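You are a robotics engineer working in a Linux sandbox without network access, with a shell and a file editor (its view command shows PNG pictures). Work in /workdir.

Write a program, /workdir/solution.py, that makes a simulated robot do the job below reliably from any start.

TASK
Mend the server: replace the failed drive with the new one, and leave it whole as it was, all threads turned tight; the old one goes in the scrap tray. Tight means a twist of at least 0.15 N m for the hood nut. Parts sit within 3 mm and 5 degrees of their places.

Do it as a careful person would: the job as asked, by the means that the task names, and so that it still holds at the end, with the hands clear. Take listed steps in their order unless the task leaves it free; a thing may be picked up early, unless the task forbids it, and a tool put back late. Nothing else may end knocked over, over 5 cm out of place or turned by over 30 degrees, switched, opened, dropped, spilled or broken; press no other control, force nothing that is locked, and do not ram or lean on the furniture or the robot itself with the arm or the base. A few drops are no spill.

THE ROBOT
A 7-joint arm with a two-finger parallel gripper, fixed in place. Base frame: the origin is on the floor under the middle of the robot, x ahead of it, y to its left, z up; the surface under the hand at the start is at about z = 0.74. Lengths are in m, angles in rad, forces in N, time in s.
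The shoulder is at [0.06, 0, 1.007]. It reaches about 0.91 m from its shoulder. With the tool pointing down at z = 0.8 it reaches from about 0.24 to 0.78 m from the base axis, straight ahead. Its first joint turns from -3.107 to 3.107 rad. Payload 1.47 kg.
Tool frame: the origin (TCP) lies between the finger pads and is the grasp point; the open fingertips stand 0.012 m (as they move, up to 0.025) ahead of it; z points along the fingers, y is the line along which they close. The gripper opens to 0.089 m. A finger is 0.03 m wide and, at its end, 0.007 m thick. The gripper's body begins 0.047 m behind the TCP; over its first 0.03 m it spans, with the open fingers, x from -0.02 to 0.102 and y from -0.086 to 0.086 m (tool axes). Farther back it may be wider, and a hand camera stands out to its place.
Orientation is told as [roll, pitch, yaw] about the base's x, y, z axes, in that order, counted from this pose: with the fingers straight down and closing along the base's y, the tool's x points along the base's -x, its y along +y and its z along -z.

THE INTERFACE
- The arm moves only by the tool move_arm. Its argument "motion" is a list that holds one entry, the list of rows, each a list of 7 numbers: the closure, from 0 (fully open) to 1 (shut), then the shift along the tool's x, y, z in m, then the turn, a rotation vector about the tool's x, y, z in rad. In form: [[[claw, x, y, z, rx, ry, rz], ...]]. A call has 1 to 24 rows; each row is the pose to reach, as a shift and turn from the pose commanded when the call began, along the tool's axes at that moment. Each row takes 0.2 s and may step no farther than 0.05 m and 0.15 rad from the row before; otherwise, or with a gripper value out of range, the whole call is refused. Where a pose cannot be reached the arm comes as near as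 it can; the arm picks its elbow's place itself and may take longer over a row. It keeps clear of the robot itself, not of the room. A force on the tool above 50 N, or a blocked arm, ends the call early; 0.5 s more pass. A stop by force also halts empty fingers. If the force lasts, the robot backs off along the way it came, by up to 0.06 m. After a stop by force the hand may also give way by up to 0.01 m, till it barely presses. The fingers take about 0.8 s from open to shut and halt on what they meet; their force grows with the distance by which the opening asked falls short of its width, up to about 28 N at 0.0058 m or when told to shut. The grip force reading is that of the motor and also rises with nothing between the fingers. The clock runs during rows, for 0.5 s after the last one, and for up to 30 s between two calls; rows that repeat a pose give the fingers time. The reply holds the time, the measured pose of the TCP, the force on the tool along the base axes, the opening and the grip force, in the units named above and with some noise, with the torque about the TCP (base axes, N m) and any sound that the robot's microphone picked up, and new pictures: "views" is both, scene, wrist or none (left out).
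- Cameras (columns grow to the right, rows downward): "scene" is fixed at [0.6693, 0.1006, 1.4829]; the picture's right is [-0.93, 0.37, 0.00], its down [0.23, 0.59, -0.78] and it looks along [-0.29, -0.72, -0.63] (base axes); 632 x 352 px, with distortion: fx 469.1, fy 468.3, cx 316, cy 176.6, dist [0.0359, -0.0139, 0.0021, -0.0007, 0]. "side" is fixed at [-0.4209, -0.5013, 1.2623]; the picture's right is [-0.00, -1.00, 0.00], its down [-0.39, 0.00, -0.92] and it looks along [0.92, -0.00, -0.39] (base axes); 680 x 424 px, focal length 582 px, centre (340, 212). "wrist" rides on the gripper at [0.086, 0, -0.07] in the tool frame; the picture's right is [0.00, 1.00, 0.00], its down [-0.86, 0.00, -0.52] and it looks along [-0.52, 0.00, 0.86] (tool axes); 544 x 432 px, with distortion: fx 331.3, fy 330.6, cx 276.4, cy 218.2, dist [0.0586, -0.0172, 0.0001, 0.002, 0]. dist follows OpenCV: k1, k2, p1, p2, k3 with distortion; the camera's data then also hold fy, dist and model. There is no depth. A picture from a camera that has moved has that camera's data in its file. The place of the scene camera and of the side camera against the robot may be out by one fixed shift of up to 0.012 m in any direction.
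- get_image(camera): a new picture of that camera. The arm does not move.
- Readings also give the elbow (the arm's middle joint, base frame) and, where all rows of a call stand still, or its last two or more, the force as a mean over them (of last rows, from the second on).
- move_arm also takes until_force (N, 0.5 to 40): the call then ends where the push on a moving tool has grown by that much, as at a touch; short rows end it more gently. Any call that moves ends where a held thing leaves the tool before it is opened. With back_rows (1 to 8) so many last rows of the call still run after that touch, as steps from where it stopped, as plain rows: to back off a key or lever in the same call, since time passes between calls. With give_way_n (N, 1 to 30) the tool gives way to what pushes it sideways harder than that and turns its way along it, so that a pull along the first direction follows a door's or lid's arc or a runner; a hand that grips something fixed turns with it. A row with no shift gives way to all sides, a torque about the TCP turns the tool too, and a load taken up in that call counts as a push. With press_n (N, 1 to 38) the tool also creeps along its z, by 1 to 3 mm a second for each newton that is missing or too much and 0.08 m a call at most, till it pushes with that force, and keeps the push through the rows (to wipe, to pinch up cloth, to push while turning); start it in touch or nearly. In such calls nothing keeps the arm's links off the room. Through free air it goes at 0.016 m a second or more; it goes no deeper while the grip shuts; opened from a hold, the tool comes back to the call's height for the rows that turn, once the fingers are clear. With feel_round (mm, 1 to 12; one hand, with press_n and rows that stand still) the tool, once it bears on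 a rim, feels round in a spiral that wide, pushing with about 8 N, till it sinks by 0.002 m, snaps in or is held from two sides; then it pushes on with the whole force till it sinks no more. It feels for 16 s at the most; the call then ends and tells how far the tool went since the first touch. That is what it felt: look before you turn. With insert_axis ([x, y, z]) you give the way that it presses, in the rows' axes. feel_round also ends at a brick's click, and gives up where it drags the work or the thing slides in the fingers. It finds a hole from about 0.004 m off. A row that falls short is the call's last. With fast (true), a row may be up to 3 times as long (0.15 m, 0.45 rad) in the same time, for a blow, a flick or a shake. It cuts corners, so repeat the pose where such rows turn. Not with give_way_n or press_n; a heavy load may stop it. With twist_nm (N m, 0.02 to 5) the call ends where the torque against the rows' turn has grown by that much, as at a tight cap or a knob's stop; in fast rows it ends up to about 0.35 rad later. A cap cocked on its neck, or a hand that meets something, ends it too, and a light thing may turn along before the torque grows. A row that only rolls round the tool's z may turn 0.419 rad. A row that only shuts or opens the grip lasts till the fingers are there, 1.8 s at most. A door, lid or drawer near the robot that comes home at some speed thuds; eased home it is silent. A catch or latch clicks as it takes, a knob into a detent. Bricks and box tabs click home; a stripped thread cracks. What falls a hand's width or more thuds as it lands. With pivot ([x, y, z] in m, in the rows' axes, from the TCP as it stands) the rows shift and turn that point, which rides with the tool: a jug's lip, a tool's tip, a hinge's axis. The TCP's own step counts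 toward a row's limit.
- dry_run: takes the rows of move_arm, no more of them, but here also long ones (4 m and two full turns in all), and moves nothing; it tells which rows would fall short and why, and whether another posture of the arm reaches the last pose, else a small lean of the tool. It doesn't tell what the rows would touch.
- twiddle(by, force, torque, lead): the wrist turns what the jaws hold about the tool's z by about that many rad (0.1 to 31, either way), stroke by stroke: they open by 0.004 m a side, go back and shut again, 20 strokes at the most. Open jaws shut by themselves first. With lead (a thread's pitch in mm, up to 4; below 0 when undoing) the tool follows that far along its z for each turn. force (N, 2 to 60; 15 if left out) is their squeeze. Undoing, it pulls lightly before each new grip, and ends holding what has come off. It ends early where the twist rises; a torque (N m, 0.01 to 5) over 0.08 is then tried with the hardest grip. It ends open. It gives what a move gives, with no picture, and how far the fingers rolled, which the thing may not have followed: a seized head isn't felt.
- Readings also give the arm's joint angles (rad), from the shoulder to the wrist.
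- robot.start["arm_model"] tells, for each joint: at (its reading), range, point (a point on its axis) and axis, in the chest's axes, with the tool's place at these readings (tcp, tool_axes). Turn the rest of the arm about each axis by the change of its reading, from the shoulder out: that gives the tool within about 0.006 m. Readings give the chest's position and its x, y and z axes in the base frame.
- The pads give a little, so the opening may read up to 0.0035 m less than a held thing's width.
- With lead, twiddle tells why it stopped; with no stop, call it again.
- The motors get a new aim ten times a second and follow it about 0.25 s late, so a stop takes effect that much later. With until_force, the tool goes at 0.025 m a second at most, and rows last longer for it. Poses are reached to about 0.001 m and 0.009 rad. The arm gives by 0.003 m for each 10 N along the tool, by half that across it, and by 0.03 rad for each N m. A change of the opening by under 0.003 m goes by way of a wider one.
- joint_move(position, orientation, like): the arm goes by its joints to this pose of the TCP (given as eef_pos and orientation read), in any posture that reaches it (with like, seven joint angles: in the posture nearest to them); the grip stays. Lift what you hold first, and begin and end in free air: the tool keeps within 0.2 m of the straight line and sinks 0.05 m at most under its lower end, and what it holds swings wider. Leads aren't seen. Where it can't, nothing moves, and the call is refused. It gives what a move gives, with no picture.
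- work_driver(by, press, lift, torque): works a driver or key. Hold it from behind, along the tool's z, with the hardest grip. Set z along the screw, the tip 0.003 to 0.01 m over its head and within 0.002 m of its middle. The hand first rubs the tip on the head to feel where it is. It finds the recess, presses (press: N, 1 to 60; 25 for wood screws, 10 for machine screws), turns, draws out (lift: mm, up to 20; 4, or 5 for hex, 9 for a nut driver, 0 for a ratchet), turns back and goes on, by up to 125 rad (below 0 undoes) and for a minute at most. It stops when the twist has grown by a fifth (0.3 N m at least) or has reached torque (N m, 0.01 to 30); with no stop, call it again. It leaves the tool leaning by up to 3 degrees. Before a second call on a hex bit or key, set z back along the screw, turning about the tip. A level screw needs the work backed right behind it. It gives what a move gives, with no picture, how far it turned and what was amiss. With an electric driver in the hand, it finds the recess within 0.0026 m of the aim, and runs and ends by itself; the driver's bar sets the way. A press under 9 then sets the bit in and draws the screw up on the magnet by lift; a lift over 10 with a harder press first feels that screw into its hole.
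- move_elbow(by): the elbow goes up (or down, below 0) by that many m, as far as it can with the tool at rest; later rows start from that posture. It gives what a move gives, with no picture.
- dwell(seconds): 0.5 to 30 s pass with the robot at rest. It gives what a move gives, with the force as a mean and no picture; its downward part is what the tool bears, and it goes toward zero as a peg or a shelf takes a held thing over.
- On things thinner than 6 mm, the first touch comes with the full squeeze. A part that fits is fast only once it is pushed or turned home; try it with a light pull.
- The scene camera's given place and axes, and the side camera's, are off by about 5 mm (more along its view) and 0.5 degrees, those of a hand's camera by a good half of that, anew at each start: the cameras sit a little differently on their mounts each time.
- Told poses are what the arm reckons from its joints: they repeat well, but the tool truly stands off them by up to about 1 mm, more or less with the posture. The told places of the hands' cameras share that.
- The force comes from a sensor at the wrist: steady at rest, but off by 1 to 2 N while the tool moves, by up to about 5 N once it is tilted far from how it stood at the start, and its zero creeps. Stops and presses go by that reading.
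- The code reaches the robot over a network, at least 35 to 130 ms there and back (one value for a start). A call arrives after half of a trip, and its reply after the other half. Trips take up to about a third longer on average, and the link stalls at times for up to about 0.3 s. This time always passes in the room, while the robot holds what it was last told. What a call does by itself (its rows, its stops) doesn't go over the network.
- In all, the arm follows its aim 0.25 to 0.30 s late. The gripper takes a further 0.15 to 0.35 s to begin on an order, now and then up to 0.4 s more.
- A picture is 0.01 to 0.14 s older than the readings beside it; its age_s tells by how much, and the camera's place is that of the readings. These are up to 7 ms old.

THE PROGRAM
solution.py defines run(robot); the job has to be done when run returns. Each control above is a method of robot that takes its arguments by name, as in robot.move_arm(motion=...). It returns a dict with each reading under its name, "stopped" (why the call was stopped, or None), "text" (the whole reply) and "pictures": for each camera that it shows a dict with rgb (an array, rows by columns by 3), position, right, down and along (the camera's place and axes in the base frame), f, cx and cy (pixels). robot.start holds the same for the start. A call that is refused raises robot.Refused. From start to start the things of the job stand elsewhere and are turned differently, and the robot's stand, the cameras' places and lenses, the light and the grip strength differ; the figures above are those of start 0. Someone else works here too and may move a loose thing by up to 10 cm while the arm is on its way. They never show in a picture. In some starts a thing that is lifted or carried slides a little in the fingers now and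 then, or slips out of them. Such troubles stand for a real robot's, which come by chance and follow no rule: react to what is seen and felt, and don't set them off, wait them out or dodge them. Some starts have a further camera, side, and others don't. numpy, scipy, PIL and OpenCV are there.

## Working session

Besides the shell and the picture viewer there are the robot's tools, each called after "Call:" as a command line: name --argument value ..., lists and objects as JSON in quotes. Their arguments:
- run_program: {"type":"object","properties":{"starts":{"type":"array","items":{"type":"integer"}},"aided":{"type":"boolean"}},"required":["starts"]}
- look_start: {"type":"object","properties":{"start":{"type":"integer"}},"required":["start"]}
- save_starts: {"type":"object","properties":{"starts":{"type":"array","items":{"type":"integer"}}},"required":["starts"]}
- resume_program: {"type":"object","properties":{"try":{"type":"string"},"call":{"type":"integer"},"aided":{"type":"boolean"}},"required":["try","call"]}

Start 0 reads:
t: 0.0
eef_pos: [0.3963, -0.2024, 1.0589]
orientation: [0.0, 0.0, 0.0]
force: [0.0, 0.0, 0.0]
moment: [0.0, 0.0, 0.0]
opening: 0.0889
gripper_force: 0.2
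joint angles: [-0.691, -0.297, 0.127, 2.077, 0.038, 1.358, 2.564]
elbow: [0.0369, 0.028, 1.3021]
chest position: [-0.0001, 0.0, 1.0069]
chest axes: [[1.0, 0.0, 0.0], [0.0, 1.0, 0.0], [0.0, 0.0, 1.0]]
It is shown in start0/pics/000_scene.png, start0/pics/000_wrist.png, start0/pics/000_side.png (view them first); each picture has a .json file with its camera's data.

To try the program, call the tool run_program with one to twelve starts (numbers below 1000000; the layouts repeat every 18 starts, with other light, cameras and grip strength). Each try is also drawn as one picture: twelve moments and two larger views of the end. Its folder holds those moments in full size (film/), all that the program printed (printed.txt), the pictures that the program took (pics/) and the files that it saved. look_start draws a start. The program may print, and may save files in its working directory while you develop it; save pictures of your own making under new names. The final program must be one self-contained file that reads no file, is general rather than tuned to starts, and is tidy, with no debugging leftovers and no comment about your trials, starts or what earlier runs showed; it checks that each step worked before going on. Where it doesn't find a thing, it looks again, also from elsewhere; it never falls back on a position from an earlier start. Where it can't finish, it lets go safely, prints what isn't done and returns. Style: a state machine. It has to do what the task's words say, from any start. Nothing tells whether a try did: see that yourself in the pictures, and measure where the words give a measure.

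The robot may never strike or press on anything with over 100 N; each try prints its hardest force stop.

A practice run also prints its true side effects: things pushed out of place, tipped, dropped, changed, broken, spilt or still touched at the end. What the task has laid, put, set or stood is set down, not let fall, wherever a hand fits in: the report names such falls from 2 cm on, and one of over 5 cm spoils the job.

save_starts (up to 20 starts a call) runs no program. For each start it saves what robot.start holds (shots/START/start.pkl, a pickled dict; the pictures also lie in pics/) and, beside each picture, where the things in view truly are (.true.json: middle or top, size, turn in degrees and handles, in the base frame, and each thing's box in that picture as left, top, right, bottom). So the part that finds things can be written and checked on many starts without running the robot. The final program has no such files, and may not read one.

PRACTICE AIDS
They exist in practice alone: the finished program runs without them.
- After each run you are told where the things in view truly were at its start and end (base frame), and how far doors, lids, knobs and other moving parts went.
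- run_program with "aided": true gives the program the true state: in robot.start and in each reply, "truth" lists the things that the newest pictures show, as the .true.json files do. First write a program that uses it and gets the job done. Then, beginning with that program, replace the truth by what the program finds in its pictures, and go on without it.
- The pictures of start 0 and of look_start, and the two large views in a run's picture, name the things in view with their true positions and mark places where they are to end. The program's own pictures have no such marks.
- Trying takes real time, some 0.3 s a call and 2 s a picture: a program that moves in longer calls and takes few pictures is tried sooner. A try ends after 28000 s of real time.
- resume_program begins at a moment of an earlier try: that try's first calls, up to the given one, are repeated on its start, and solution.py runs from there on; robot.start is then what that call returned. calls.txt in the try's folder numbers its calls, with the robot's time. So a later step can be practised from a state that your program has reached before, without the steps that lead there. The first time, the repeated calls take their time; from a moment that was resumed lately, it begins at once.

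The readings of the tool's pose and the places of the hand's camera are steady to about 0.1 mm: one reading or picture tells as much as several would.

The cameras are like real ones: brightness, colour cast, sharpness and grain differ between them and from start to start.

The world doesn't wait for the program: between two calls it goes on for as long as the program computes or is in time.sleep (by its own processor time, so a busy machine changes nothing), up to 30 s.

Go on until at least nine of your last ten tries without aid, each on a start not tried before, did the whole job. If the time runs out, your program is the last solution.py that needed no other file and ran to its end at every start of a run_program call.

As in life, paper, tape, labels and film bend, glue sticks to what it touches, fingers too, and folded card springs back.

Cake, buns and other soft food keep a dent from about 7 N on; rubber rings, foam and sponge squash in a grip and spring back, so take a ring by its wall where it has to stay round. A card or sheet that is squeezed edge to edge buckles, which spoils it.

```bash
cd /workdir; ls -laR . | head -50; cat start0/pics/*.json; nproc; free -g; python3 -c "import cv2, numpy, scipy; print(cv2.__version__, numpy.__version__, scipy.__version__)"
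```

```text
.:
total 16
drwxr-xr-x  4 agent agent 4096 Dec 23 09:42 .
drwxr-xr-x 22 root  root  4096 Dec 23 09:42 ..
drwxr-xr-x  2 agent agent 4096 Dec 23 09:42 pics
drwxr-xr-x  3 agent agent 4096 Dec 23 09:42 start0

./pics:
total 8
drwxr-xr-x 2 agent agent 4096 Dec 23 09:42 .
drwxr-xr-x 4 agent agent 4096 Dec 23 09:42 ..

./start0:
total 12
drwxr-xr-x 3 agent agent 4096 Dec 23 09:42 .
drwxr-xr-x 4 agent agent 4096 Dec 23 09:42 ..
drwxr-xr-x 2 agent agent 4096 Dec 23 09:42 pics

./start0/pics:
total 964
drwxr-xr-x 2 agent agent   4096 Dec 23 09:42 .
drwxr-xr-x 3 agent agent   4096 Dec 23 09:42 ..
-rw-r--r-- 1 agent agent    276 Jan  1  1970 000_scene.json
-rw-r--r-- 1 agent agent 271601 Jan  1  1970 000_scene.png
-rw-r--r-- 1 agent agent    198 Jan  1  1970 000_side.json
-rw-r--r-- 1 agent agent 448394 Jan  1  1970 000_side.png
-rw-r--r-- 1 agent agent    274 Jan  1  1970 000_wrist.json
-rw-r--r-- 1 agent agent 238190 Jan  1  1970 000_wrist.png
{"position": [0.6693, 0.1006, 1.4829], "right": [-0.9295, 0.3689, 0.0], "down": [0.2331, 0.5874, -0.775], "along": [-0.2859, -0.7204, -0.6319], "f": 469.1, "cx": 316.0, "cy": 176.6, "fy": 468.3, "dist": [0.0359, -0.0139, 0.0021, -0.0007, 0], "model": "radial", "age_s": 0.054}{"position": [-0.4209, -0.5013, 1.2623], "right": [-0.0012, -1.0, 0.0], "down": [-0.3937, 0.0005, -0.9192], "along": [0.9192, -0.0011, -0.3937], "f": 582.5, "cx": 340.0, "cy": 212.0, "age_s": 0.062}{"position": [0.3096, -0.2022, 1.1289], "right": [0.0003, 1.0, 0.0001], "down": [0.8564, -0.0003, 0.5163], "along": [0.5163, -0.0001, -0.8564], "f": 331.3, "cx": 276.4, "cy": 218.2, "fy": 330.6, "dist": [0.0586, -0.0172, 0.0001, 0.002, 0], "model": "radial", "age_s": 0.055}2
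               total        used        free      shared  buff/cache   available
Mem:               3           0           3           0           0           3
Swap:              0           0           0
4.12.0 2.3.5 1.16.1
```

View /workdir/start0/pics/000_scene.png

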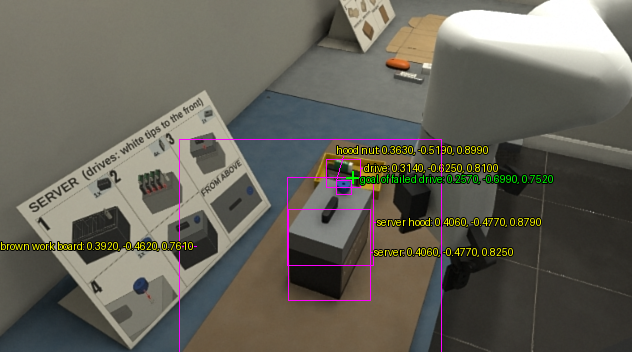

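View /workdir/start0/pics/000_wrist.png

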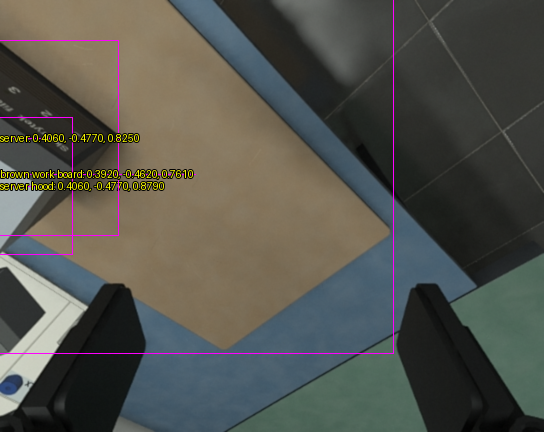

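View /workdir/start0/pics/000_side.png

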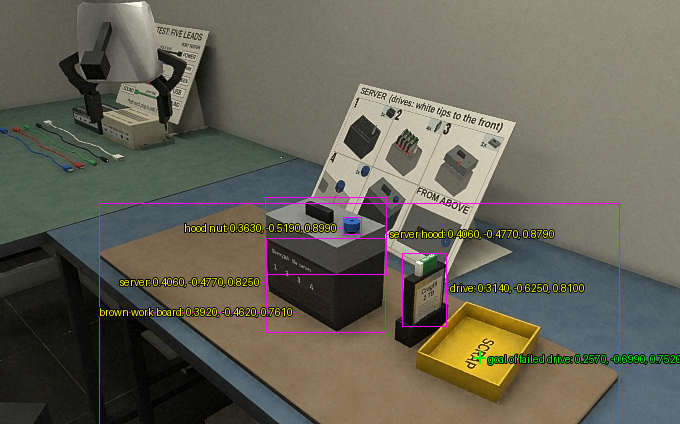

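Call:
save_starts --starts '[0,1,2,3,4,5,6,7,8,9,10,11,12,13,14,15,16,17]'

```text
shots/0: start.pkl, pics/000_scene.true.json, pics/000_wrist.true.json, pics/000_side.true.json
shots/1: start.pkl, pics/000_scene.true.json, pics/000_wrist.true.json, pics/000_side.true.json
shots/2: start.pkl, pics/000_scene.true.json, pics/000_wrist.true.json, pics/000_side.true.json
shots/3: start.pkl, pics/000_scene.true.json, pics/000_wrist.true.json, pics/000_side.true.json
shots/4: start.pkl, pics/000_scene.true.json, pics/000_wrist.true.json, pics/000_side.true.json
shots/5: start.pkl, pics/000_scene.true.json, pics/000_wrist.true.json, pics/000_side.true.json
shots/6: start.pkl, pics/000_scene.true.json, pics/000_wrist.true.json, pics/000_side.true.json
shots/7: start.pkl, pics/000_scene.true.json, pics/000_wrist.true.json, pics/000_side.true.json
shots/8: start.pkl, pics/000_scene.true.json, pics/000_wrist.true.json, pics/000_side.true.json
shots/9: start.pkl, pics/000_scene.true.json, pics/000_wrist.true.json, pics/000_side.true.json
shots/10: start.pkl, pics/000_scene.true.json, pics/000_wrist.true.json, pics/000_side.true.json
shots/11: start.pkl, pics/000_scene.true.json, pics/000_wrist.true.json, pics/000_side.true.json
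shots/12: start.pkl, pics/000_scene.true.json, pics/000_wrist.true.json, pics/000_side.true.json
shots/13: start.pkl, pics/000_scene.true.json, pics/000_wrist.true.json, pics/000_side.true.json
shots/14: start.pkl, pics/000_scene.true.json, pics/000_wrist.true.json, pics/000_side.true.json
shots/15: start.pkl, pics/000_scene.true.json, pics/000_wrist.true.json, pics/000_side.true.json
shots/16: start.pkl, pics/000_scene.true.json, pics/000_wrist.true.json, pics/000_side.true.json
shots/17: start.pkl, pics/000_scene.true.json, pics/000_wrist.true.json, pics/000_side.true.json
```

```bash
cd /workdir; ls -R shots/0; for f in shots/0/pics/*.true.json; do echo $f; cat $f; echo; done; python3 -c "
import pickle
d=pickle.load(open('shots/0/start.pkl','rb'))
for k,v in d.items():
    if k=='pictures':
        for c,p in v.items():
            print(c,{a:(b if a!='rgb' else b.shape) for a,b in p.items()})
    else: print(k,v)
"
```

```text
shots/0:
pics
start.pkl

shots/0/pics:
000_scene.json
000_scene.png
000_scene.true.json
000_side.json
000_side.png
000_side.true.json
000_wrist.json
000_wrist.png
000_wrist.true.json
shots/0/pics/000_scene.true.json
{"time_s": 0.0, "things": [{"name": "server hood", "centre": [0.406, -0.477, 0.879], "size": [0.164, 0.104, 0.062], "yaw": -135.0, "tilt": 0, "foot_top_z": [0.848, 0.91], "box": [287, 177, 373, 265]}, {"name": "drive", "centre": [0.314, -0.625, 0.81], "size": [0.017, 0.076, 0.124], "yaw": -135.0, "tilt": 0, "foot_top_z": [0.748, 0.872], "box": [326, 159, 360, 187]}, {"name": "hood nut", "centre": [0.363, -0.519, 0.899], "size": [0.025, 0.025, 0.018], "yaw": -135.0, "tilt": 0, "foot_top_z": [0.89, 0.908], "box": [336, 180, 351, 194]}, {"name": "scrap tray", "top": [0.257, -0.699, 0.752], "size": [0.148, 0.108], "yaw": 144.0}, {"name":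 "server", "centre": [0.406, -0.477, 0.825], "size": [0.164, 0.104, 0.155], "yaw": -135.0, "tilt": 0, "foot_top_z": [0.748, 0.903], "box": [288, 209, 370, 300]}, {"name": "brown work board", "centre": [0.392, -0.462, 0.761], "size": [0.84, 0.356, 0.042], "yaw": -135.0, "tilt": 0, "foot_top_z": [0.74, 0.782], "box": [179, 139, 441, 356]}]}
shots/0/pics/000_side.true.json
{"time_s": 0.0, "things": [{"name": "server hood", "centre": [0.406, -0.477, 0.879], "size": [0.164, 0.104, 0.062], "yaw": -135.0, "tilt": 0, "foot_top_z": [0.848, 0.91], "box": [265, 197, 386, 274]}, {"name": "drive", "centre": [0.314, -0.625, 0.81], "size": [0.017, 0.076, 0.124], "yaw": -135.0, "tilt": 0, "foot_top_z": [0.748, 0.872], "box": [402, 253, 446, 326]}, {"name": "hood nut", "centre": [0.363, -0.519, 0.899], "size": [0.025, 0.025, 0.018], "yaw": -135.0, "tilt": 0, "foot_top_z": [0.89, 0.908], "box": [343, 217, 361, 234]}, {"name": "scrap tray", "top": [0.257, -0.699, 0.752], "size": [0.148, 0.108], "yaw": 144.0}, {"name": "server", "centre": [0.406, -0.477, 0.825], "size": [0.164, 0.104, 0.155], "yaw": -135.0, "tilt": 0, "foot_top_z": [0.748, 0.903], "box": [266, 238, 385, 332]}, {"name": "brown work board", "centre": [0.392, -0.462, 0.761], "size": [0.84, 0.356, 0.042], "yaw": -135.0, "tilt": 0, "foot_top_z": [0.74, 0.782], "box": [99, 203, 619, 424]}]}
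shots/0/pics/000_wrist.true.json
{"time_s": 0.0, "things": [{"name": "server hood", "centre": [0.406, -0.477, 0.879], "size": [0.164, 0.104, 0.062], "yaw": -135.0, "tilt": 0, "foot_top_z": [0.848, 0.91], "box": [-1, 117, 72, 254]}, {"name": "drive", "centre": [0.314, -0.625, 0.81], "size": [0.017, 0.076, 0.124], "yaw": -135.0, "tilt": 0, "foot_top_z": [0.748, 0.872]}, {"name": "hood nut", "centre": [0.363, -0.519, 0.899], "size": [0.025, 0.025, 0.018], "yaw": -135.0, "tilt": 0, "foot_top_z": [0.89, 0.908]}, {"name": "scrap tray", "top": [0.257, -0.699, 0.752], "size": [0.148, 0.108], "yaw": 144.0}, {"name": "server", "centre": [0.406, -0.477, 0.825], "size": [0.164, 0.104, 0.155], "yaw": -135.0, "tilt": 0, "foot_top_z": [0.748, 0.903], "box": [-3, 40, 118, 235]}, {"name": "brown work board", "centre": [0.392, -0.462, 0.761], "size": [0.84, 0.356, 0.042], "yaw": -135.0, "tilt": 0, "foot_top_z": [0.74, 0.782], "box": [-3, -6, 393, 353]}]}
stopped None
text t: 0.0
eef_pos: [0.3963, -0.2024, 1.0589]
orientation: [0.0, 0.0, 0.0]
force: [0.0, 0.0, 0.0]
moment: [0.0, 0.0, 0.0]
opening: 0.0889
gripper_force: 0.2
joint angles: [-0.691, -0.297, 0.127, 2.077, 0.038, 1.358, 2.564]
elbow: [0.0369, 0.028, 1.3021]
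chest position: [-0.0001, 0.0, 1.0069]
chest axes: [[1.0, 0.0, 0.0], [0.0, 1.0, 0.0], [0.0, 0.0, 1.0]]
t 0.0
eef_pos [0.3963, -0.2024, 1.0589]
orientation [0.0, 0.0, 0.0]
force [0.0, 0.0, 0.0]
moment [0.0, 0.0, 0.0]
opening 0.0889
gripper_force 0.2
joint angles [-0.691, -0.297, 0.127, 2.077, 0.038, 1.358, 2.564]
elbow [0.0369, 0.028, 1.3021]
chest position [-0.0001, 0.0, 1.0069]
chest axes [[1.0, 0.0, 0.0], [0.0, 1.0, 0.0], [0.0, 0.0, 1.0]]
scene {'position': array([0.6693, 0.1006, 1.4829]), 'right': array([-0.9295,  0.3689,  0.    ]), 'down': array([ 0.2331,  0.5874, -0.775 ]), 'along': array([-0.2859, -0.7204, -0.6319]), 'f': 469.1, 'cx': 316.0, 'cy': 176.6, 'fy': 468.3, 'dist': array([ 0.0359, -0.0139,  0.0021, -0.0007,  0.    ]), 'model': 'radial', 'age_s': 0.054, 'rgb': (352, 632, 3)}
wrist {'position': array([ 0.3096, -0.2022,  1.1289]), 'right': array([3.e-04, 1.e+00, 1.e-04]), 'down': array([ 8.564e-01, -3.000e-04,  5.163e-01]), 'along': array([ 5.163e-01, -1.000e-04, -8.564e-01]), 'f': 331.3, 'cx': 276.4, 'cy': 218.2, 'fy': 330.6, 'dist': array([ 0.0586, -0.0172,  0.0001,  0.002 ,  0.    ]), 'model': 'radial', 'age_s': 0.055, 'rgb': (432, 544, 3)}
side {'position': array([-0.4209, -0.5013,  1.2623]), 'right': array([-0.0012, -1.    ,  0.    ]), 'down': array([-3.937e-01,  5.000e-04, -9.192e-01]), 'along': array([ 0.9192, -0.0011, -0.3937]), 'f': 582.5, 'cx': 340.0, 'cy': 212.0, 'age_s': 0.062, 'rgb': (424, 680, 3)}
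arm_model {'at': [-0.69028, -0.29636, 0.12723, 2.07764, 0.03805, 1.35856, 2.56476], 'range': [[-3.05433, 3.05433], [-2.02458, 2.05949], [-3.05433, 3.05433], [-0.05236, 3.15905], [-3.05433, 3.05433], [-1.65806, 3.10669], [-3.05433, 3.05433]], 'point': [[0.06, 0.0, 0.0], [0.06, 0.0, 0.0], [-0.006, 0.0545, 0.2802], [0.0367, 0.0279, 0.2954], [0.3327, -0.161, 0.2988], [0.3327, -0.161, 0.2988], [0.3963, -0.2024, 0.2018]], 'axis': [[0.0, 0.0, 1.0], [0.6368, 0.771, 0.0], [-0.2251, 0.1859, 0.9564], [0.538, 0.8421, -0.0371], [0.8195, -0.5329, -0.2111], [0.5452, 0.8383, 0.0001], [-0.0002, 0.0003, -1.0]], 'slides': [False, False, False, False, False, False, False], 'tcp': [0.3963, -0.2024, 0.052], 'tool_axes': [[-1.0, -0.0003, 0.0002], [-0.0003, 1.0, 0.0003], [-0.0002, 0.0003, -1.0]]}
```

```bash
cd /workdir; python3 -c "
import pickle,json,glob
for s in range(18):
    d=pickle.load(open(f'shots/{s}/start.pkl','rb'))
    print('==',s,d['eef_pos'],d['orientation'],d['chest position'] if 'chest position' in d else '',{c:(p['rgb'].shape,p['position'],round(p['f'])) for c,p in d['pictures'].items()})
    seen={}
    for f in glob.glob(f'shots/{s}/pics/*.true.json'):
        j=json.load(open(f))
        L=j if isinstance(j,list) else j.get('things',j)
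        for t in L:
            seen[t['name']]={k:v for k,v in t.items() if k not in('name','box')}
    for k,v in seen.items(): print('  ',k,v)
"
```

```text
== 0 [0.3963, -0.2024, 1.0589] [0.0, 0.0, 0.0] [-0.0001, 0.0, 1.0069] {'scene': ((352, 632, 3), array([0.6693, 0.1006, 1.4829]), 469), 'wrist': ((432, 544, 3), array([ 0.3096, -0.2022,  1.1289]), 331), 'side': ((424, 680, 3), array([-0.4209, -0.5013,  1.2623]), 582)}
   server hood {'centre': [0.406, -0.477, 0.879], 'size': [0.164, 0.104, 0.062], 'yaw': -135.0, 'tilt': 0, 'foot_top_z': [0.848, 0.91]}
   drive {'centre': [0.314, -0.625, 0.81], 'size': [0.017, 0.076, 0.124], 'yaw': -135.0, 'tilt': 0, 'foot_top_z': [0.748, 0.872]}
   hood nut {'centre': [0.363, -0.519, 0.899], 'size': [0.025, 0.025, 0.018], 'yaw': -135.0, 'tilt': 0, 'foot_top_z': [0.89, 0.908]}
   scrap tray {'top': [0.257, -0.699, 0.752], 'size': [0.148, 0.108], 'yaw': 144.0}
   server {'centre': [0.406, -0.477, 0.825], 'size': [0.164, 0.104, 0.155], 'yaw': -135.0, 'tilt': 0, 'foot_top_z': [0.748, 0.903]}
   brown work board {'centre': [0.392, -0.462, 0.761], 'size': [0.84, 0.356, 0.042], 'yaw': -135.0, 'tilt': 0, 'foot_top_z': [0.74, 0.782]}
== 1 [0.0221, -0.3817, 1.0986] [0.0, 0.0, 0.0] [-0.0001, -0.0001, 1.007] {'scene': ((352, 632, 3), array([0.4586, 0.0589, 1.5479]), 469), 'wrist': ((432, 544, 3), array([-0.065 , -0.3821,  1.1688]), 331), 'side': ((424, 680, 3), array([-0.5204, -0.665 ,  1.1698]), 582)}
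   server hood {'centre': [0.441, -0.512, 0.879], 'size': [0.164, 0.104, 0.062], 'yaw': -135.0, 'tilt': 0, 'foot_top_z': [0.848, 0.91]}
   drive {'centre': [0.349, -0.661, 0.81], 'size': [0.017, 0.076, 0.124], 'yaw': -135.0, 'tilt': 0, 'foot_top_z': [0.748, 0.872]}
   hood nut {'centre': [0.399, -0.554, 0.899], 'size': [0.025, 0.025, 0.018], 'yaw': -135.0, 'tilt': 0, 'foot_top_z': [0.89, 0.908]}
   scrap tray {'top': [0.187, -0.668, 0.752], 'size': [0.148, 0.108], 'yaw': -45.0}
== 2 [0.4104, -0.2929, 1.1069] [0.0, -0.002, 0.0] [0.0, -0.0, 1.0071] {'scene': ((352, 632, 3), array([-0.7309, -0.427 ,  1.7117]), 469), 'wrist': ((432, 544, 3), array([ 0.3245, -0.2919,  1.1769]), 331), 'side': ((424, 680, 3), array([0.2341, 0.4166, 1.1585]), 582)}
   server hood {'centre': [0.3, -0.441, 0.879], 'size': [0.164, 0.104, 0.062], 'yaw': -135.0, 'tilt': 0, 'foot_top_z': [0.848, 0.91]}
   drive {'centre': [0.208, -0.59, 0.81], 'size': [0.017, 0.076, 0.124], 'yaw': -135.0, 'tilt': 0, 'foot_top_z': [0.748, 0.872]}
   hood nut {'centre': [0.257, -0.484, 0.899], 'size': [0.025, 0.025, 0.018], 'yaw': -135.0, 'tilt': 0, 'foot_top_z': [0.89, 0.908]}
   scrap tray {'top': [0.045, -0.597, 0.752], 'size': [0.148, 0.108], 'yaw': -45.0}
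   server {'centre': [0.3, -0.441, 0.825], 'size': [0.164, 0.104, 0.155], 'yaw': -135.0, 'tilt': 0, 'foot_top_z': [0.748, 0.903]}
   brown work board {'centre': [0.286, -0.427, 0.761], 'size': [0.84, 0.356, 0.042], 'yaw': -135.0, 'tilt': 0, 'foot_top_z': [0.74, 0.782]}
   leaflet {'centre': [0.572, -0.561, 0.873], 'size': [0.42, 0.193, 0.265], 'yaw': -136.0, 'tilt': 0, 'foot_top_z': [0.74, 1.005]}
== 3 [0.2408, -0.4414, 1.1471] [0.0, 0.0, 0.0] [-0.0001, -0.0001, 1.0069] {'scene': ((352, 632, 3), array([-0.6427, -0.6806,  1.6172]), 469), 'wrist': ((432, 544, 3), array([ 0.1551, -0.4407,  1.217 ]), 331), 'side': ((424, 680, 3), array([0.5252, 0.2659, 1.2755]), 582)}
   server hood {'centre': [0.441, -0.512, 0.879], 'size': [0.164, 0.104, 0.062], 'yaw': -135.0, 'tilt': 0, 'foot_top_z': [0.848, 0.91]}
   drive {'centre': [0.349, -0.66, 0.81], 'size': [0.017, 0.076, 0.124], 'yaw': -135.0, 'tilt': 0, 'foot_top_z': [0.748, 0.872]}
   hood nut {'centre': [0.399, -0.554, 0.899], 'size': [0.025, 0.025, 0.018], 'yaw': -135.0, 'tilt': 0, 'foot_top_z': [0.89, 0.908]}
   scrap tray {'top': [0.187, -0.668, 0.752], 'size': [0.148, 0.108], 'yaw': -45.0}
   server {'centre': [0.441, -0.512, 0.825], 'size': [0.164, 0.104, 0.155], 'yaw': -135.0, 'tilt': 0, 'foot_top_z': [0.748, 0.903]}
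   brown work board {'centre': [0.427, -0.498, 0.761], 'size': [0.84, 0.356, 0.042], 'yaw': -135.0, 'tilt': 0, 'foot_top_z': [0.74, 0.782]}
== 4 [0.4098, -0.2152, 1.0863] [0.0, 0.0, 0.0] [0.0001, 0.0, 1.007] {'scene': ((352, 632, 3), array([-0.2337, -0.4954,  1.5378]), 407), 'wrist': ((432, 544, 3), array([ 0.3242, -0.2152,  1.1565]), 331), 'side': ((424, 680, 3), array([0.5061, 0.248 , 1.2748]), 582)}
   server hood {'centre': [0.406, -0.406, 0.879], 'size': [0.164, 0.104, 0.062], 'yaw': -135.0, 'tilt': 0, 'foot_top_z': [0.848, 0.91]}
   drive {'centre': [0.314, -0.554, 0.81], 'size': [0.017, 0.076, 0.124], 'yaw': -135.0, 'tilt': 0, 'foot_top_z': [0.748, 0.872]}
   hood nut {'centre': [0.363, -0.448, 0.899], 'size': [0.025, 0.025, 0.018], 'yaw': -135.0, 'tilt': 0, 'foot_top_z': [0.89, 0.908]}
   scrap tray {'top': [0.151, -0.561, 0.752], 'size': [0.148, 0.108], 'yaw': -45.0}
   server {'centre': [0.406, -0.406, 0.825], 'size': [0.164, 0.104, 0.155], 'yaw': -135.0, 'tilt': 0, 'foot_top_z': [0.748, 0.903]}
   brown work board {'centre': [0.392, -0.392, 0.761], 'size': [0.84, 0.356, 0.042], 'yaw': -135.0, 'tilt': 0, 'foot_top_z': [0.74, 0.782]}
== 5 [0.0259, -0.3615, 1.1074] [0.0, 0.0, 0.0] [-0.0001, -0.0, 1.0071] {'scene': ((352, 632, 3), array([-0.3936, -0.6144,  1.9131]), 469), 'wrist': ((432, 544, 3), array([-0.0605, -0.3622,  1.1772]), 331), 'side': ((424, 680, 3), array([-0.4844, -0.7106,  1.1105]), 568)}
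   server hood {'centre': [0.441, -0.512, 0.879], 'size': [0.164, 0.104, 0.062], 'yaw': -135.0, 'tilt': 0, 'foot_top_z': [0.848, 0.91]}
   drive {'centre': [0.349, -0.661, 0.81], 'size': [0.017, 0.076, 0.124], 'yaw': -135.0, 'tilt': 0, 'foot_top_z': [0.748, 0.872]}
   hood nut {'centre': [0.399, -0.554, 0.899], 'size': [0.025, 0.025, 0.018], 'yaw': -135.0, 'tilt': 0, 'foot_top_z': [0.89, 0.908]}
   scrap tray {'top': [0.187, -0.668, 0.752], 'size': [0.148, 0.108], 'yaw': -45.0}
== 6 [0.2904, -0.3312, 1.1083] [0.0, 0.0, 0.0] [0.0, -0.0, 1.007] {'scene': ((352, 632, 3), array([-0.2556, -0.6499,  1.5036]), 429), 'wrist': ((432, 544, 3), array([ 0.2052, -0.3309,  1.1788]), 331), 'side': ((424, 680, 3), array([-0.7994, -0.5518,  1.1532]), 582)}
   server hood {'centre': [0.477, -0.477, 0.879], 'size': [0.164, 0.104, 0.062], 'yaw': -135.0, 'tilt': 0, 'foot_top_z': [0.848, 0.91]}
   drive {'centre': [0.385, -0.625, 0.81], 'size': [0.017, 0.076, 0.124], 'yaw': -135.0, 'tilt': 0, 'foot_top_z': [0.748, 0.872]}
   hood nut {'centre': [0.434, -0.519, 0.899], 'size': [0.025, 0.025, 0.018], 'yaw': -135.0, 'tilt': 0, 'foot_top_z': [0.89, 0.908]}
   scrap tray {'top': [0.222, -0.632, 0.752], 'size': [0.148, 0.108], 'yaw': -45.0}
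   server {'centre': [0.476, -0.477, 0.825], 'size': [0.164, 0.104, 0.155], 'yaw': -135.0, 'tilt': 0, 'foot_top_z': [0.748, 0.903]}
   brown work board {'centre': [0.462, -0.463, 0.761], 'size': [0.84, 0.356, 0.042], 'yaw': -135.0, 'tilt': 0, 'foot_top_z': [0.74, 0.782]}
== 7 [0.3921, -0.0067, 1.0858] [0.0, -0.002, 0.0] [-0.0001, 0.0001, 1.0071] {'scene': ((352, 632, 3), array([0.7911, 0.2638, 1.3964]), 469), 'wrist': ((432, 544, 3), array([ 0.3058, -0.0059,  1.1559]), 331), 'side': ((424, 680, 3), array([-0.4241, -0.5413,  1.2727]), 537)}
   server hood {'centre': [0.441, -0.371, 0.879], 'size': [0.164, 0.104, 0.062], 'yaw': -135.0, 'tilt': 0, 'foot_top_z': [0.848, 0.91]}
   drive {'centre': [0.349, -0.519, 0.81], 'size': [0.017, 0.076, 0.124], 'yaw': -135.0, 'tilt': 0, 'foot_top_z': [0.748, 0.872]}
   hood nut {'centre': [0.399, -0.413, 0.899], 'size': [0.025, 0.025, 0.018], 'yaw': -135.0, 'tilt': 0, 'foot_top_z': [0.89, 0.908]}
   scrap tray {'top': [0.187, -0.526, 0.752], 'size': [0.148, 0.108], 'yaw': -45.0}
== 8 [0.3974, -0.2377, 1.0806] [0.0, 0.0, -0.003] [-0.0001, 0.0001, 1.0072] {'scene': ((352, 632, 3), array([-0.0555, -0.5993,  1.6063]), 469), 'wrist': ((432, 544, 3), array([ 0.3099, -0.2365,  1.15  ]), 331), 'side': ((424, 680, 3), array([-0.6409, -0.8659,  1.2736]), 582)}
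   server hood {'centre': [0.441, -0.441, 0.879], 'size': [0.164, 0.104, 0.062], 'yaw': -135.0, 'tilt': 0, 'foot_top_z': [0.848, 0.91]}
   drive {'centre': [0.349, -0.59, 0.81], 'size': [0.017, 0.076, 0.124], 'yaw': -135.0, 'tilt': 0, 'foot_top_z': [0.748, 0.872]}
   hood nut {'centre': [0.399, -0.484, 0.899], 'size': [0.025, 0.025, 0.018], 'yaw': -135.0, 'tilt': 0, 'foot_top_z': [0.89, 0.908]}
   scrap tray {'top': [0.318, -0.679, 0.752], 'size': [0.148, 0.108], 'yaw': 136.0}
   server {'centre': [0.441, -0.441, 0.825], 'size': [0.164, 0.104, 0.155], 'yaw': -135.0, 'tilt': 0, 'foot_top_z': [0.748, 0.903]}
   brown work board {'centre': [0.427, -0.427, 0.761], 'size': [0.84, 0.356, 0.042], 'yaw': -135.0, 'tilt': 0, 'foot_top_z': [0.74, 0.782]}
== 9 [0.4499, -0.1075, 1.0808] [0.0, 0.0, 0.0] [0.0001, -0.0, 1.007] {'scene': ((352, 632, 3), array([-0.4437, -0.5829,  1.8094]), 469), 'wrist': ((432, 544, 3), array([ 0.363 , -0.1067,  1.151 ]), 331), 'side': ((424, 680, 3), array([-0.3874, -0.7229,  1.1734]), 538)}
   server hood {'centre': [0.477, -0.477, 0.879], 'size': [0.164, 0.104, 0.062], 'yaw': -135.0, 'tilt': 0, 'foot_top_z': [0.848, 0.91]}
   drive {'centre': [0.385, -0.625, 0.81], 'size': [0.017, 0.076, 0.124], 'yaw': -135.0, 'tilt': 0, 'foot_top_z': [0.748, 0.872]}
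   hood nut {'centre': [0.434, -0.519, 0.899], 'size': [0.025, 0.025, 0.018], 'yaw': -135.0, 'tilt': 0, 'foot_top_z': [0.89, 0.908]}
   scrap tray {'top': [0.222, -0.632, 0.752], 'size': [0.148, 0.108], 'yaw': -45.0}
== 10 [0.3886, -0.0511, 1.0718] [0.0, 0.0, 0.0] [-0.0001, 0.0002, 1.0069] {'scene': ((352, 632, 3), array([-0.0318, -0.6894,  1.627 ]), 435), 'wrist': ((432, 544, 3), array([ 0.3012, -0.0517,  1.1418]), 331), 'side': ((424, 680, 3), array([-0.3707, -0.7417,  1.0814]), 560)}
   server hood {'centre': [0.477, -0.406, 0.879], 'size': [0.164, 0.104, 0.062], 'yaw': -135.0, 'tilt': 0, 'foot_top_z': [0.848, 0.91]}
   drive {'centre': [0.385, -0.554, 0.81], 'size': [0.017, 0.076, 0.124], 'yaw': -135.0, 'tilt': 0, 'foot_top_z': [0.748, 0.872]}
   hood nut {'centre': [0.434, -0.448, 0.899], 'size': [0.025, 0.025, 0.018], 'yaw': -135.0, 'tilt': 0, 'foot_top_z': [0.89, 0.908]}
   scrap tray {'top': [0.222, -0.561, 0.752], 'size': [0.148, 0.108], 'yaw': -45.0}
== 11 [0.2316, -0.4702, 1.0737] [-0.002, 0.0, -0.002] [-0.0, -0.0001, 1.0069] {'scene': ((352, 632, 3), array([0.3887, 0.1918, 1.4105]), 469), 'wrist': ((432, 544, 3), array([ 0.1454, -0.471 ,  1.144 ]), 331), 'side': ((424, 680, 3), array([-0.3865, -0.6142,  1.2169]), 582)}
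   server hood {'centre': [0.512, -0.441, 0.879], 'size': [0.164, 0.104, 0.062], 'yaw': -135.0, 'tilt': 0, 'foot_top_z': [0.848, 0.91]}
   drive {'centre': [0.42, -0.59, 0.81], 'size': [0.017, 0.076, 0.124], 'yaw': -135.0, 'tilt': 0, 'foot_top_z': [0.748, 0.872]}
   hood nut {'centre': [0.469, -0.484, 0.899], 'size': [0.025, 0.025, 0.018], 'yaw': -135.0, 'tilt': 0, 'foot_top_z': [0.89, 0.908]}
   scrap tray {'centre': [0.257, -0.597, 0.762], 'size': [0.156, 0.116, 0.028], 'yaw': -45.0, 'tilt': 0, 'foot_top_z': [0.748, 0.776]}
   server {'centre': [0.512, -0.441, 0.825], 'size': [0.164, 0.104, 0.155], 'yaw': -135.0, 'tilt': 0, 'foot_top_z': [0.748, 0.903]}
   brown work board {'centre': [0.498, -0.427, 0.761], 'size': [0.84, 0.356, 0.042], 'yaw': -135.0, 'tilt': 0, 'foot_top_z': [0.74, 0.782]}
== 12 [0.0483, -0.4037, 1.107] [0.002, 0.0, 0.0] [-0.0, -0.0002, 1.0073] {'scene': ((352, 632, 3), array([-0.1759, -0.5449,  1.6399]), 400), 'wrist': ((432, 544, 3), array([-0.0373, -0.404 ,  1.1771]), 331), 'side': ((424, 680, 3), array([0.4697, 0.6168, 1.3985]), 582)}
   server hood {'centre': [0.406, -0.477, 0.879], 'size': [0.164, 0.104, 0.062], 'yaw': -135.0, 'tilt': 0, 'foot_top_z': [0.848, 0.91]}
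   drive {'centre': [0.314, -0.625, 0.81], 'size': [0.017, 0.076, 0.124], 'yaw': -135.0, 'tilt': 0, 'foot_top_z': [0.748, 0.872]}
   hood nut {'centre': [0.363, -0.519, 0.899], 'size': [0.025, 0.025, 0.018], 'yaw': -135.0, 'tilt': 0, 'foot_top_z': [0.89, 0.908]}
   scrap tray {'centre': [0.151, -0.632, 0.762], 'size': [0.156, 0.116, 0.028], 'yaw': -45.0, 'tilt': 0, 'foot_top_z': [0.748, 0.776]}
== 13 [0.1878, -0.3465, 1.1393] [0.0, 0.0, 0.0] [-0.0001, -0.0, 1.007] {'scene': ((352, 632, 3), array([0.5857, 0.2584, 1.441 ]), 469), 'wrist': ((432, 544, 3), array([ 0.1014, -0.3473,  1.2095]), 331), 'side': ((424, 680, 3), array([-0.3073, -0.7951,  1.2451]), 519)}
   server hood {'centre': [0.477, -0.406, 0.879], 'size': [0.164, 0.104, 0.062], 'yaw': -135.0, 'tilt': 0, 'foot_top_z': [0.848, 0.91]}
   drive {'centre': [0.385, -0.554, 0.81], 'size': [0.017, 0.076, 0.124], 'yaw': -135.0, 'tilt': 0, 'foot_top_z': [0.748, 0.872]}
   hood nut {'centre': [0.434, -0.448, 0.899], 'size': [0.025, 0.025, 0.018], 'yaw': -135.0, 'tilt': 0, 'foot_top_z': [0.89, 0.908]}
   scrap tray {'centre': [0.222, -0.561, 0.762], 'size': [0.156, 0.116, 0.028], 'yaw': -45.0, 'tilt': 0, 'foot_top_z': [0.748, 0.776]}
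   server {'centre': [0.477, -0.406, 0.825], 'size': [0.164, 0.104, 0.155], 'yaw': -135.0, 'tilt': 0, 'foot_top_z': [0.748, 0.903]}
== 14 [0.2636, -0.4455, 1.0702] [0.0, 0.0, 0.002] [0.0, 0.0, 1.0071] {'scene': ((352, 632, 3), array([0.3782, 0.1996, 1.4728]), 469), 'wrist': ((432, 544, 3), array([ 0.1768, -0.4451,  1.1406]), 331), 'side': ((424, 680, 3), array([-0.5004, -0.3963,  1.204 ]), 582)}
   server hood {'centre': [0.406, -0.406, 0.879], 'size': [0.164, 0.104, 0.062], 'yaw': -135.0, 'tilt': 0, 'foot_top_z': [0.848, 0.91]}
   drive {'centre': [0.314, -0.554, 0.81], 'size': [0.017, 0.076, 0.124], 'yaw': -135.0, 'tilt': 0, 'foot_top_z': [0.748, 0.872]}
   hood nut {'centre': [0.363, -0.448, 0.899], 'size': [0.025, 0.025, 0.018], 'yaw': -135.0, 'tilt': 0, 'foot_top_z': [0.89, 0.908]}
   scrap tray {'centre': [0.151, -0.561, 0.762], 'size': [0.156, 0.116, 0.028], 'yaw': -45.0, 'tilt': 0, 'foot_top_z': [0.748, 0.776]}
   server {'centre': [0.406, -0.406, 0.825], 'size': [0.164, 0.104, 0.155], 'yaw': -135.0, 'tilt': 0, 'foot_top_z': [0.748, 0.903]}
   brown work board {'centre': [0.392, -0.392, 0.761], 'size': [0.84, 0.356, 0.042], 'yaw': -135.0, 'tilt': 0, 'foot_top_z': [0.74, 0.782]}
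== 15 [0.1571, -0.3337, 1.147] [0.0, 0.0, 0.0] [-0.0001, -0.0001, 1.0069] {'scene': ((352, 632, 3), array([0.4756, 0.0107, 1.613 ]), 469), 'wrist': ((432, 544, 3), array([ 0.0717, -0.3337,  1.2169]), 331), 'side': ((424, 680, 3), array([-0.4544, -0.548 ,  1.0866]), 574)}
   server hood {'centre': [0.477, -0.406, 0.879], 'size': [0.164, 0.104, 0.062], 'yaw': -135.0, 'tilt': 0, 'foot_top_z': [0.848, 0.91]}
   drive {'centre': [0.385, -0.554, 0.81], 'size': [0.017, 0.076, 0.124], 'yaw': -135.0, 'tilt': 0, 'foot_top_z': [0.748, 0.872]}
   hood nut {'centre': [0.434, -0.448, 0.899], 'size': [0.025, 0.025, 0.018], 'yaw': -135.0, 'tilt': 0, 'foot_top_z': [0.89, 0.908]}
   scrap tray {'top': [0.222, -0.561, 0.752], 'size': [0.148, 0.108], 'yaw': -45.0}
== 16 [0.1499, -0.4379, 1.1473] [0.0, 0.002, 0.0] [-0.0002, 0.0, 1.0068] {'scene': ((352, 632, 3), array([0.6086, 0.2039, 1.4957]), 469), 'wrist': ((432, 544, 3), array([ 0.0631, -0.4367,  1.2175]), 331), 'side': ((424, 680, 3), array([-0.4731, -0.6712,  1.0802]), 577)}
   server hood {'centre': [0.406, -0.335, 0.879], 'size': [0.164, 0.104, 0.062], 'yaw': -135.0, 'tilt': 0, 'foot_top_z': [0.848, 0.91]}
   drive {'centre': [0.314, -0.484, 0.81], 'size': [0.017, 0.076, 0.124], 'yaw': -135.0, 'tilt': 0, 'foot_top_z': [0.748, 0.872]}
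   hood nut {'centre': [0.363, -0.378, 0.899], 'size': [0.025, 0.025, 0.018], 'yaw': -135.0, 'tilt': 0, 'foot_top_z': [0.89, 0.908]}
   scrap tray {'centre': [0.151, -0.491, 0.762], 'size': [0.156, 0.116, 0.028], 'yaw': -45.0, 'tilt': 0, 'foot_top_z': [0.748, 0.776]}
   server {'centre': [0.406, -0.335, 0.825], 'size': [0.164, 0.104, 0.155], 'yaw': -135.0, 'tilt': 0, 'foot_top_z': [0.748, 0.903]}
== 17 [0.414, -0.1604, 1.0566] [0.0, -0.002, 0.0] [0.0001, -0.0001, 1.0069] {'scene': ((352, 632, 3), array([-0.4407, -0.5261,  1.4279]), 419), 'wrist': ((432, 544, 3), array([ 0.327 , -0.1601,  1.1266]), 331), 'side': ((424, 680, 3), array([0.8631, 0.5964, 1.2206]), 582)}
   server hood {'centre': [0.335, -0.406, 0.879], 'size': [0.164, 0.104, 0.062], 'yaw': -135.0, 'tilt': 0, 'foot_top_z': [0.848, 0.91]}
   drive {'centre': [0.243, -0.554, 0.81], 'size': [0.017, 0.076, 0.124], 'yaw': -135.0, 'tilt': 0, 'foot_top_z': [0.748, 0.872]}
   hood nut {'centre': [0.293, -0.448, 0.899], 'size': [0.025, 0.025, 0.018], 'yaw': -135.0, 'tilt': 0, 'foot_top_z': [0.89, 0.908]}
   scrap tray {'top': [0.08, -0.561, 0.752], 'size': [0.148, 0.108], 'yaw': -45.0}
   server {'centre': [0.335, -0.406, 0.825], 'size': [0.164, 0.104, 0.155], 'yaw': -135.0, 'tilt': 0, 'foot_top_z': [0.748, 0.903]}
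   brown work board {'centre': [0.321, -0.392, 0.761], 'size': [0.84, 0.356, 0.042], 'yaw': -135.0, 'tilt': 0, 'foot_top_z': [0.74, 0.782]}
```

```bash
cd /workdir; mkdir -p tmp; python3 -c "
import cv2,numpy as np
for cam in ['scene','side','wrist']:
  for part in range(2):
    ims=[cv2.imread(f'shots/{s}/pics/000_{cam}.png') for s in range(part*9,part*9+9)]
    rows=[np.hstack(ims[i*3:i*3+3]) for i in range(3)]
    cv2.imwrite(f'tmp/{cam}{part}.png',np.vstack(rows))
"
```

```text
(no output)
```

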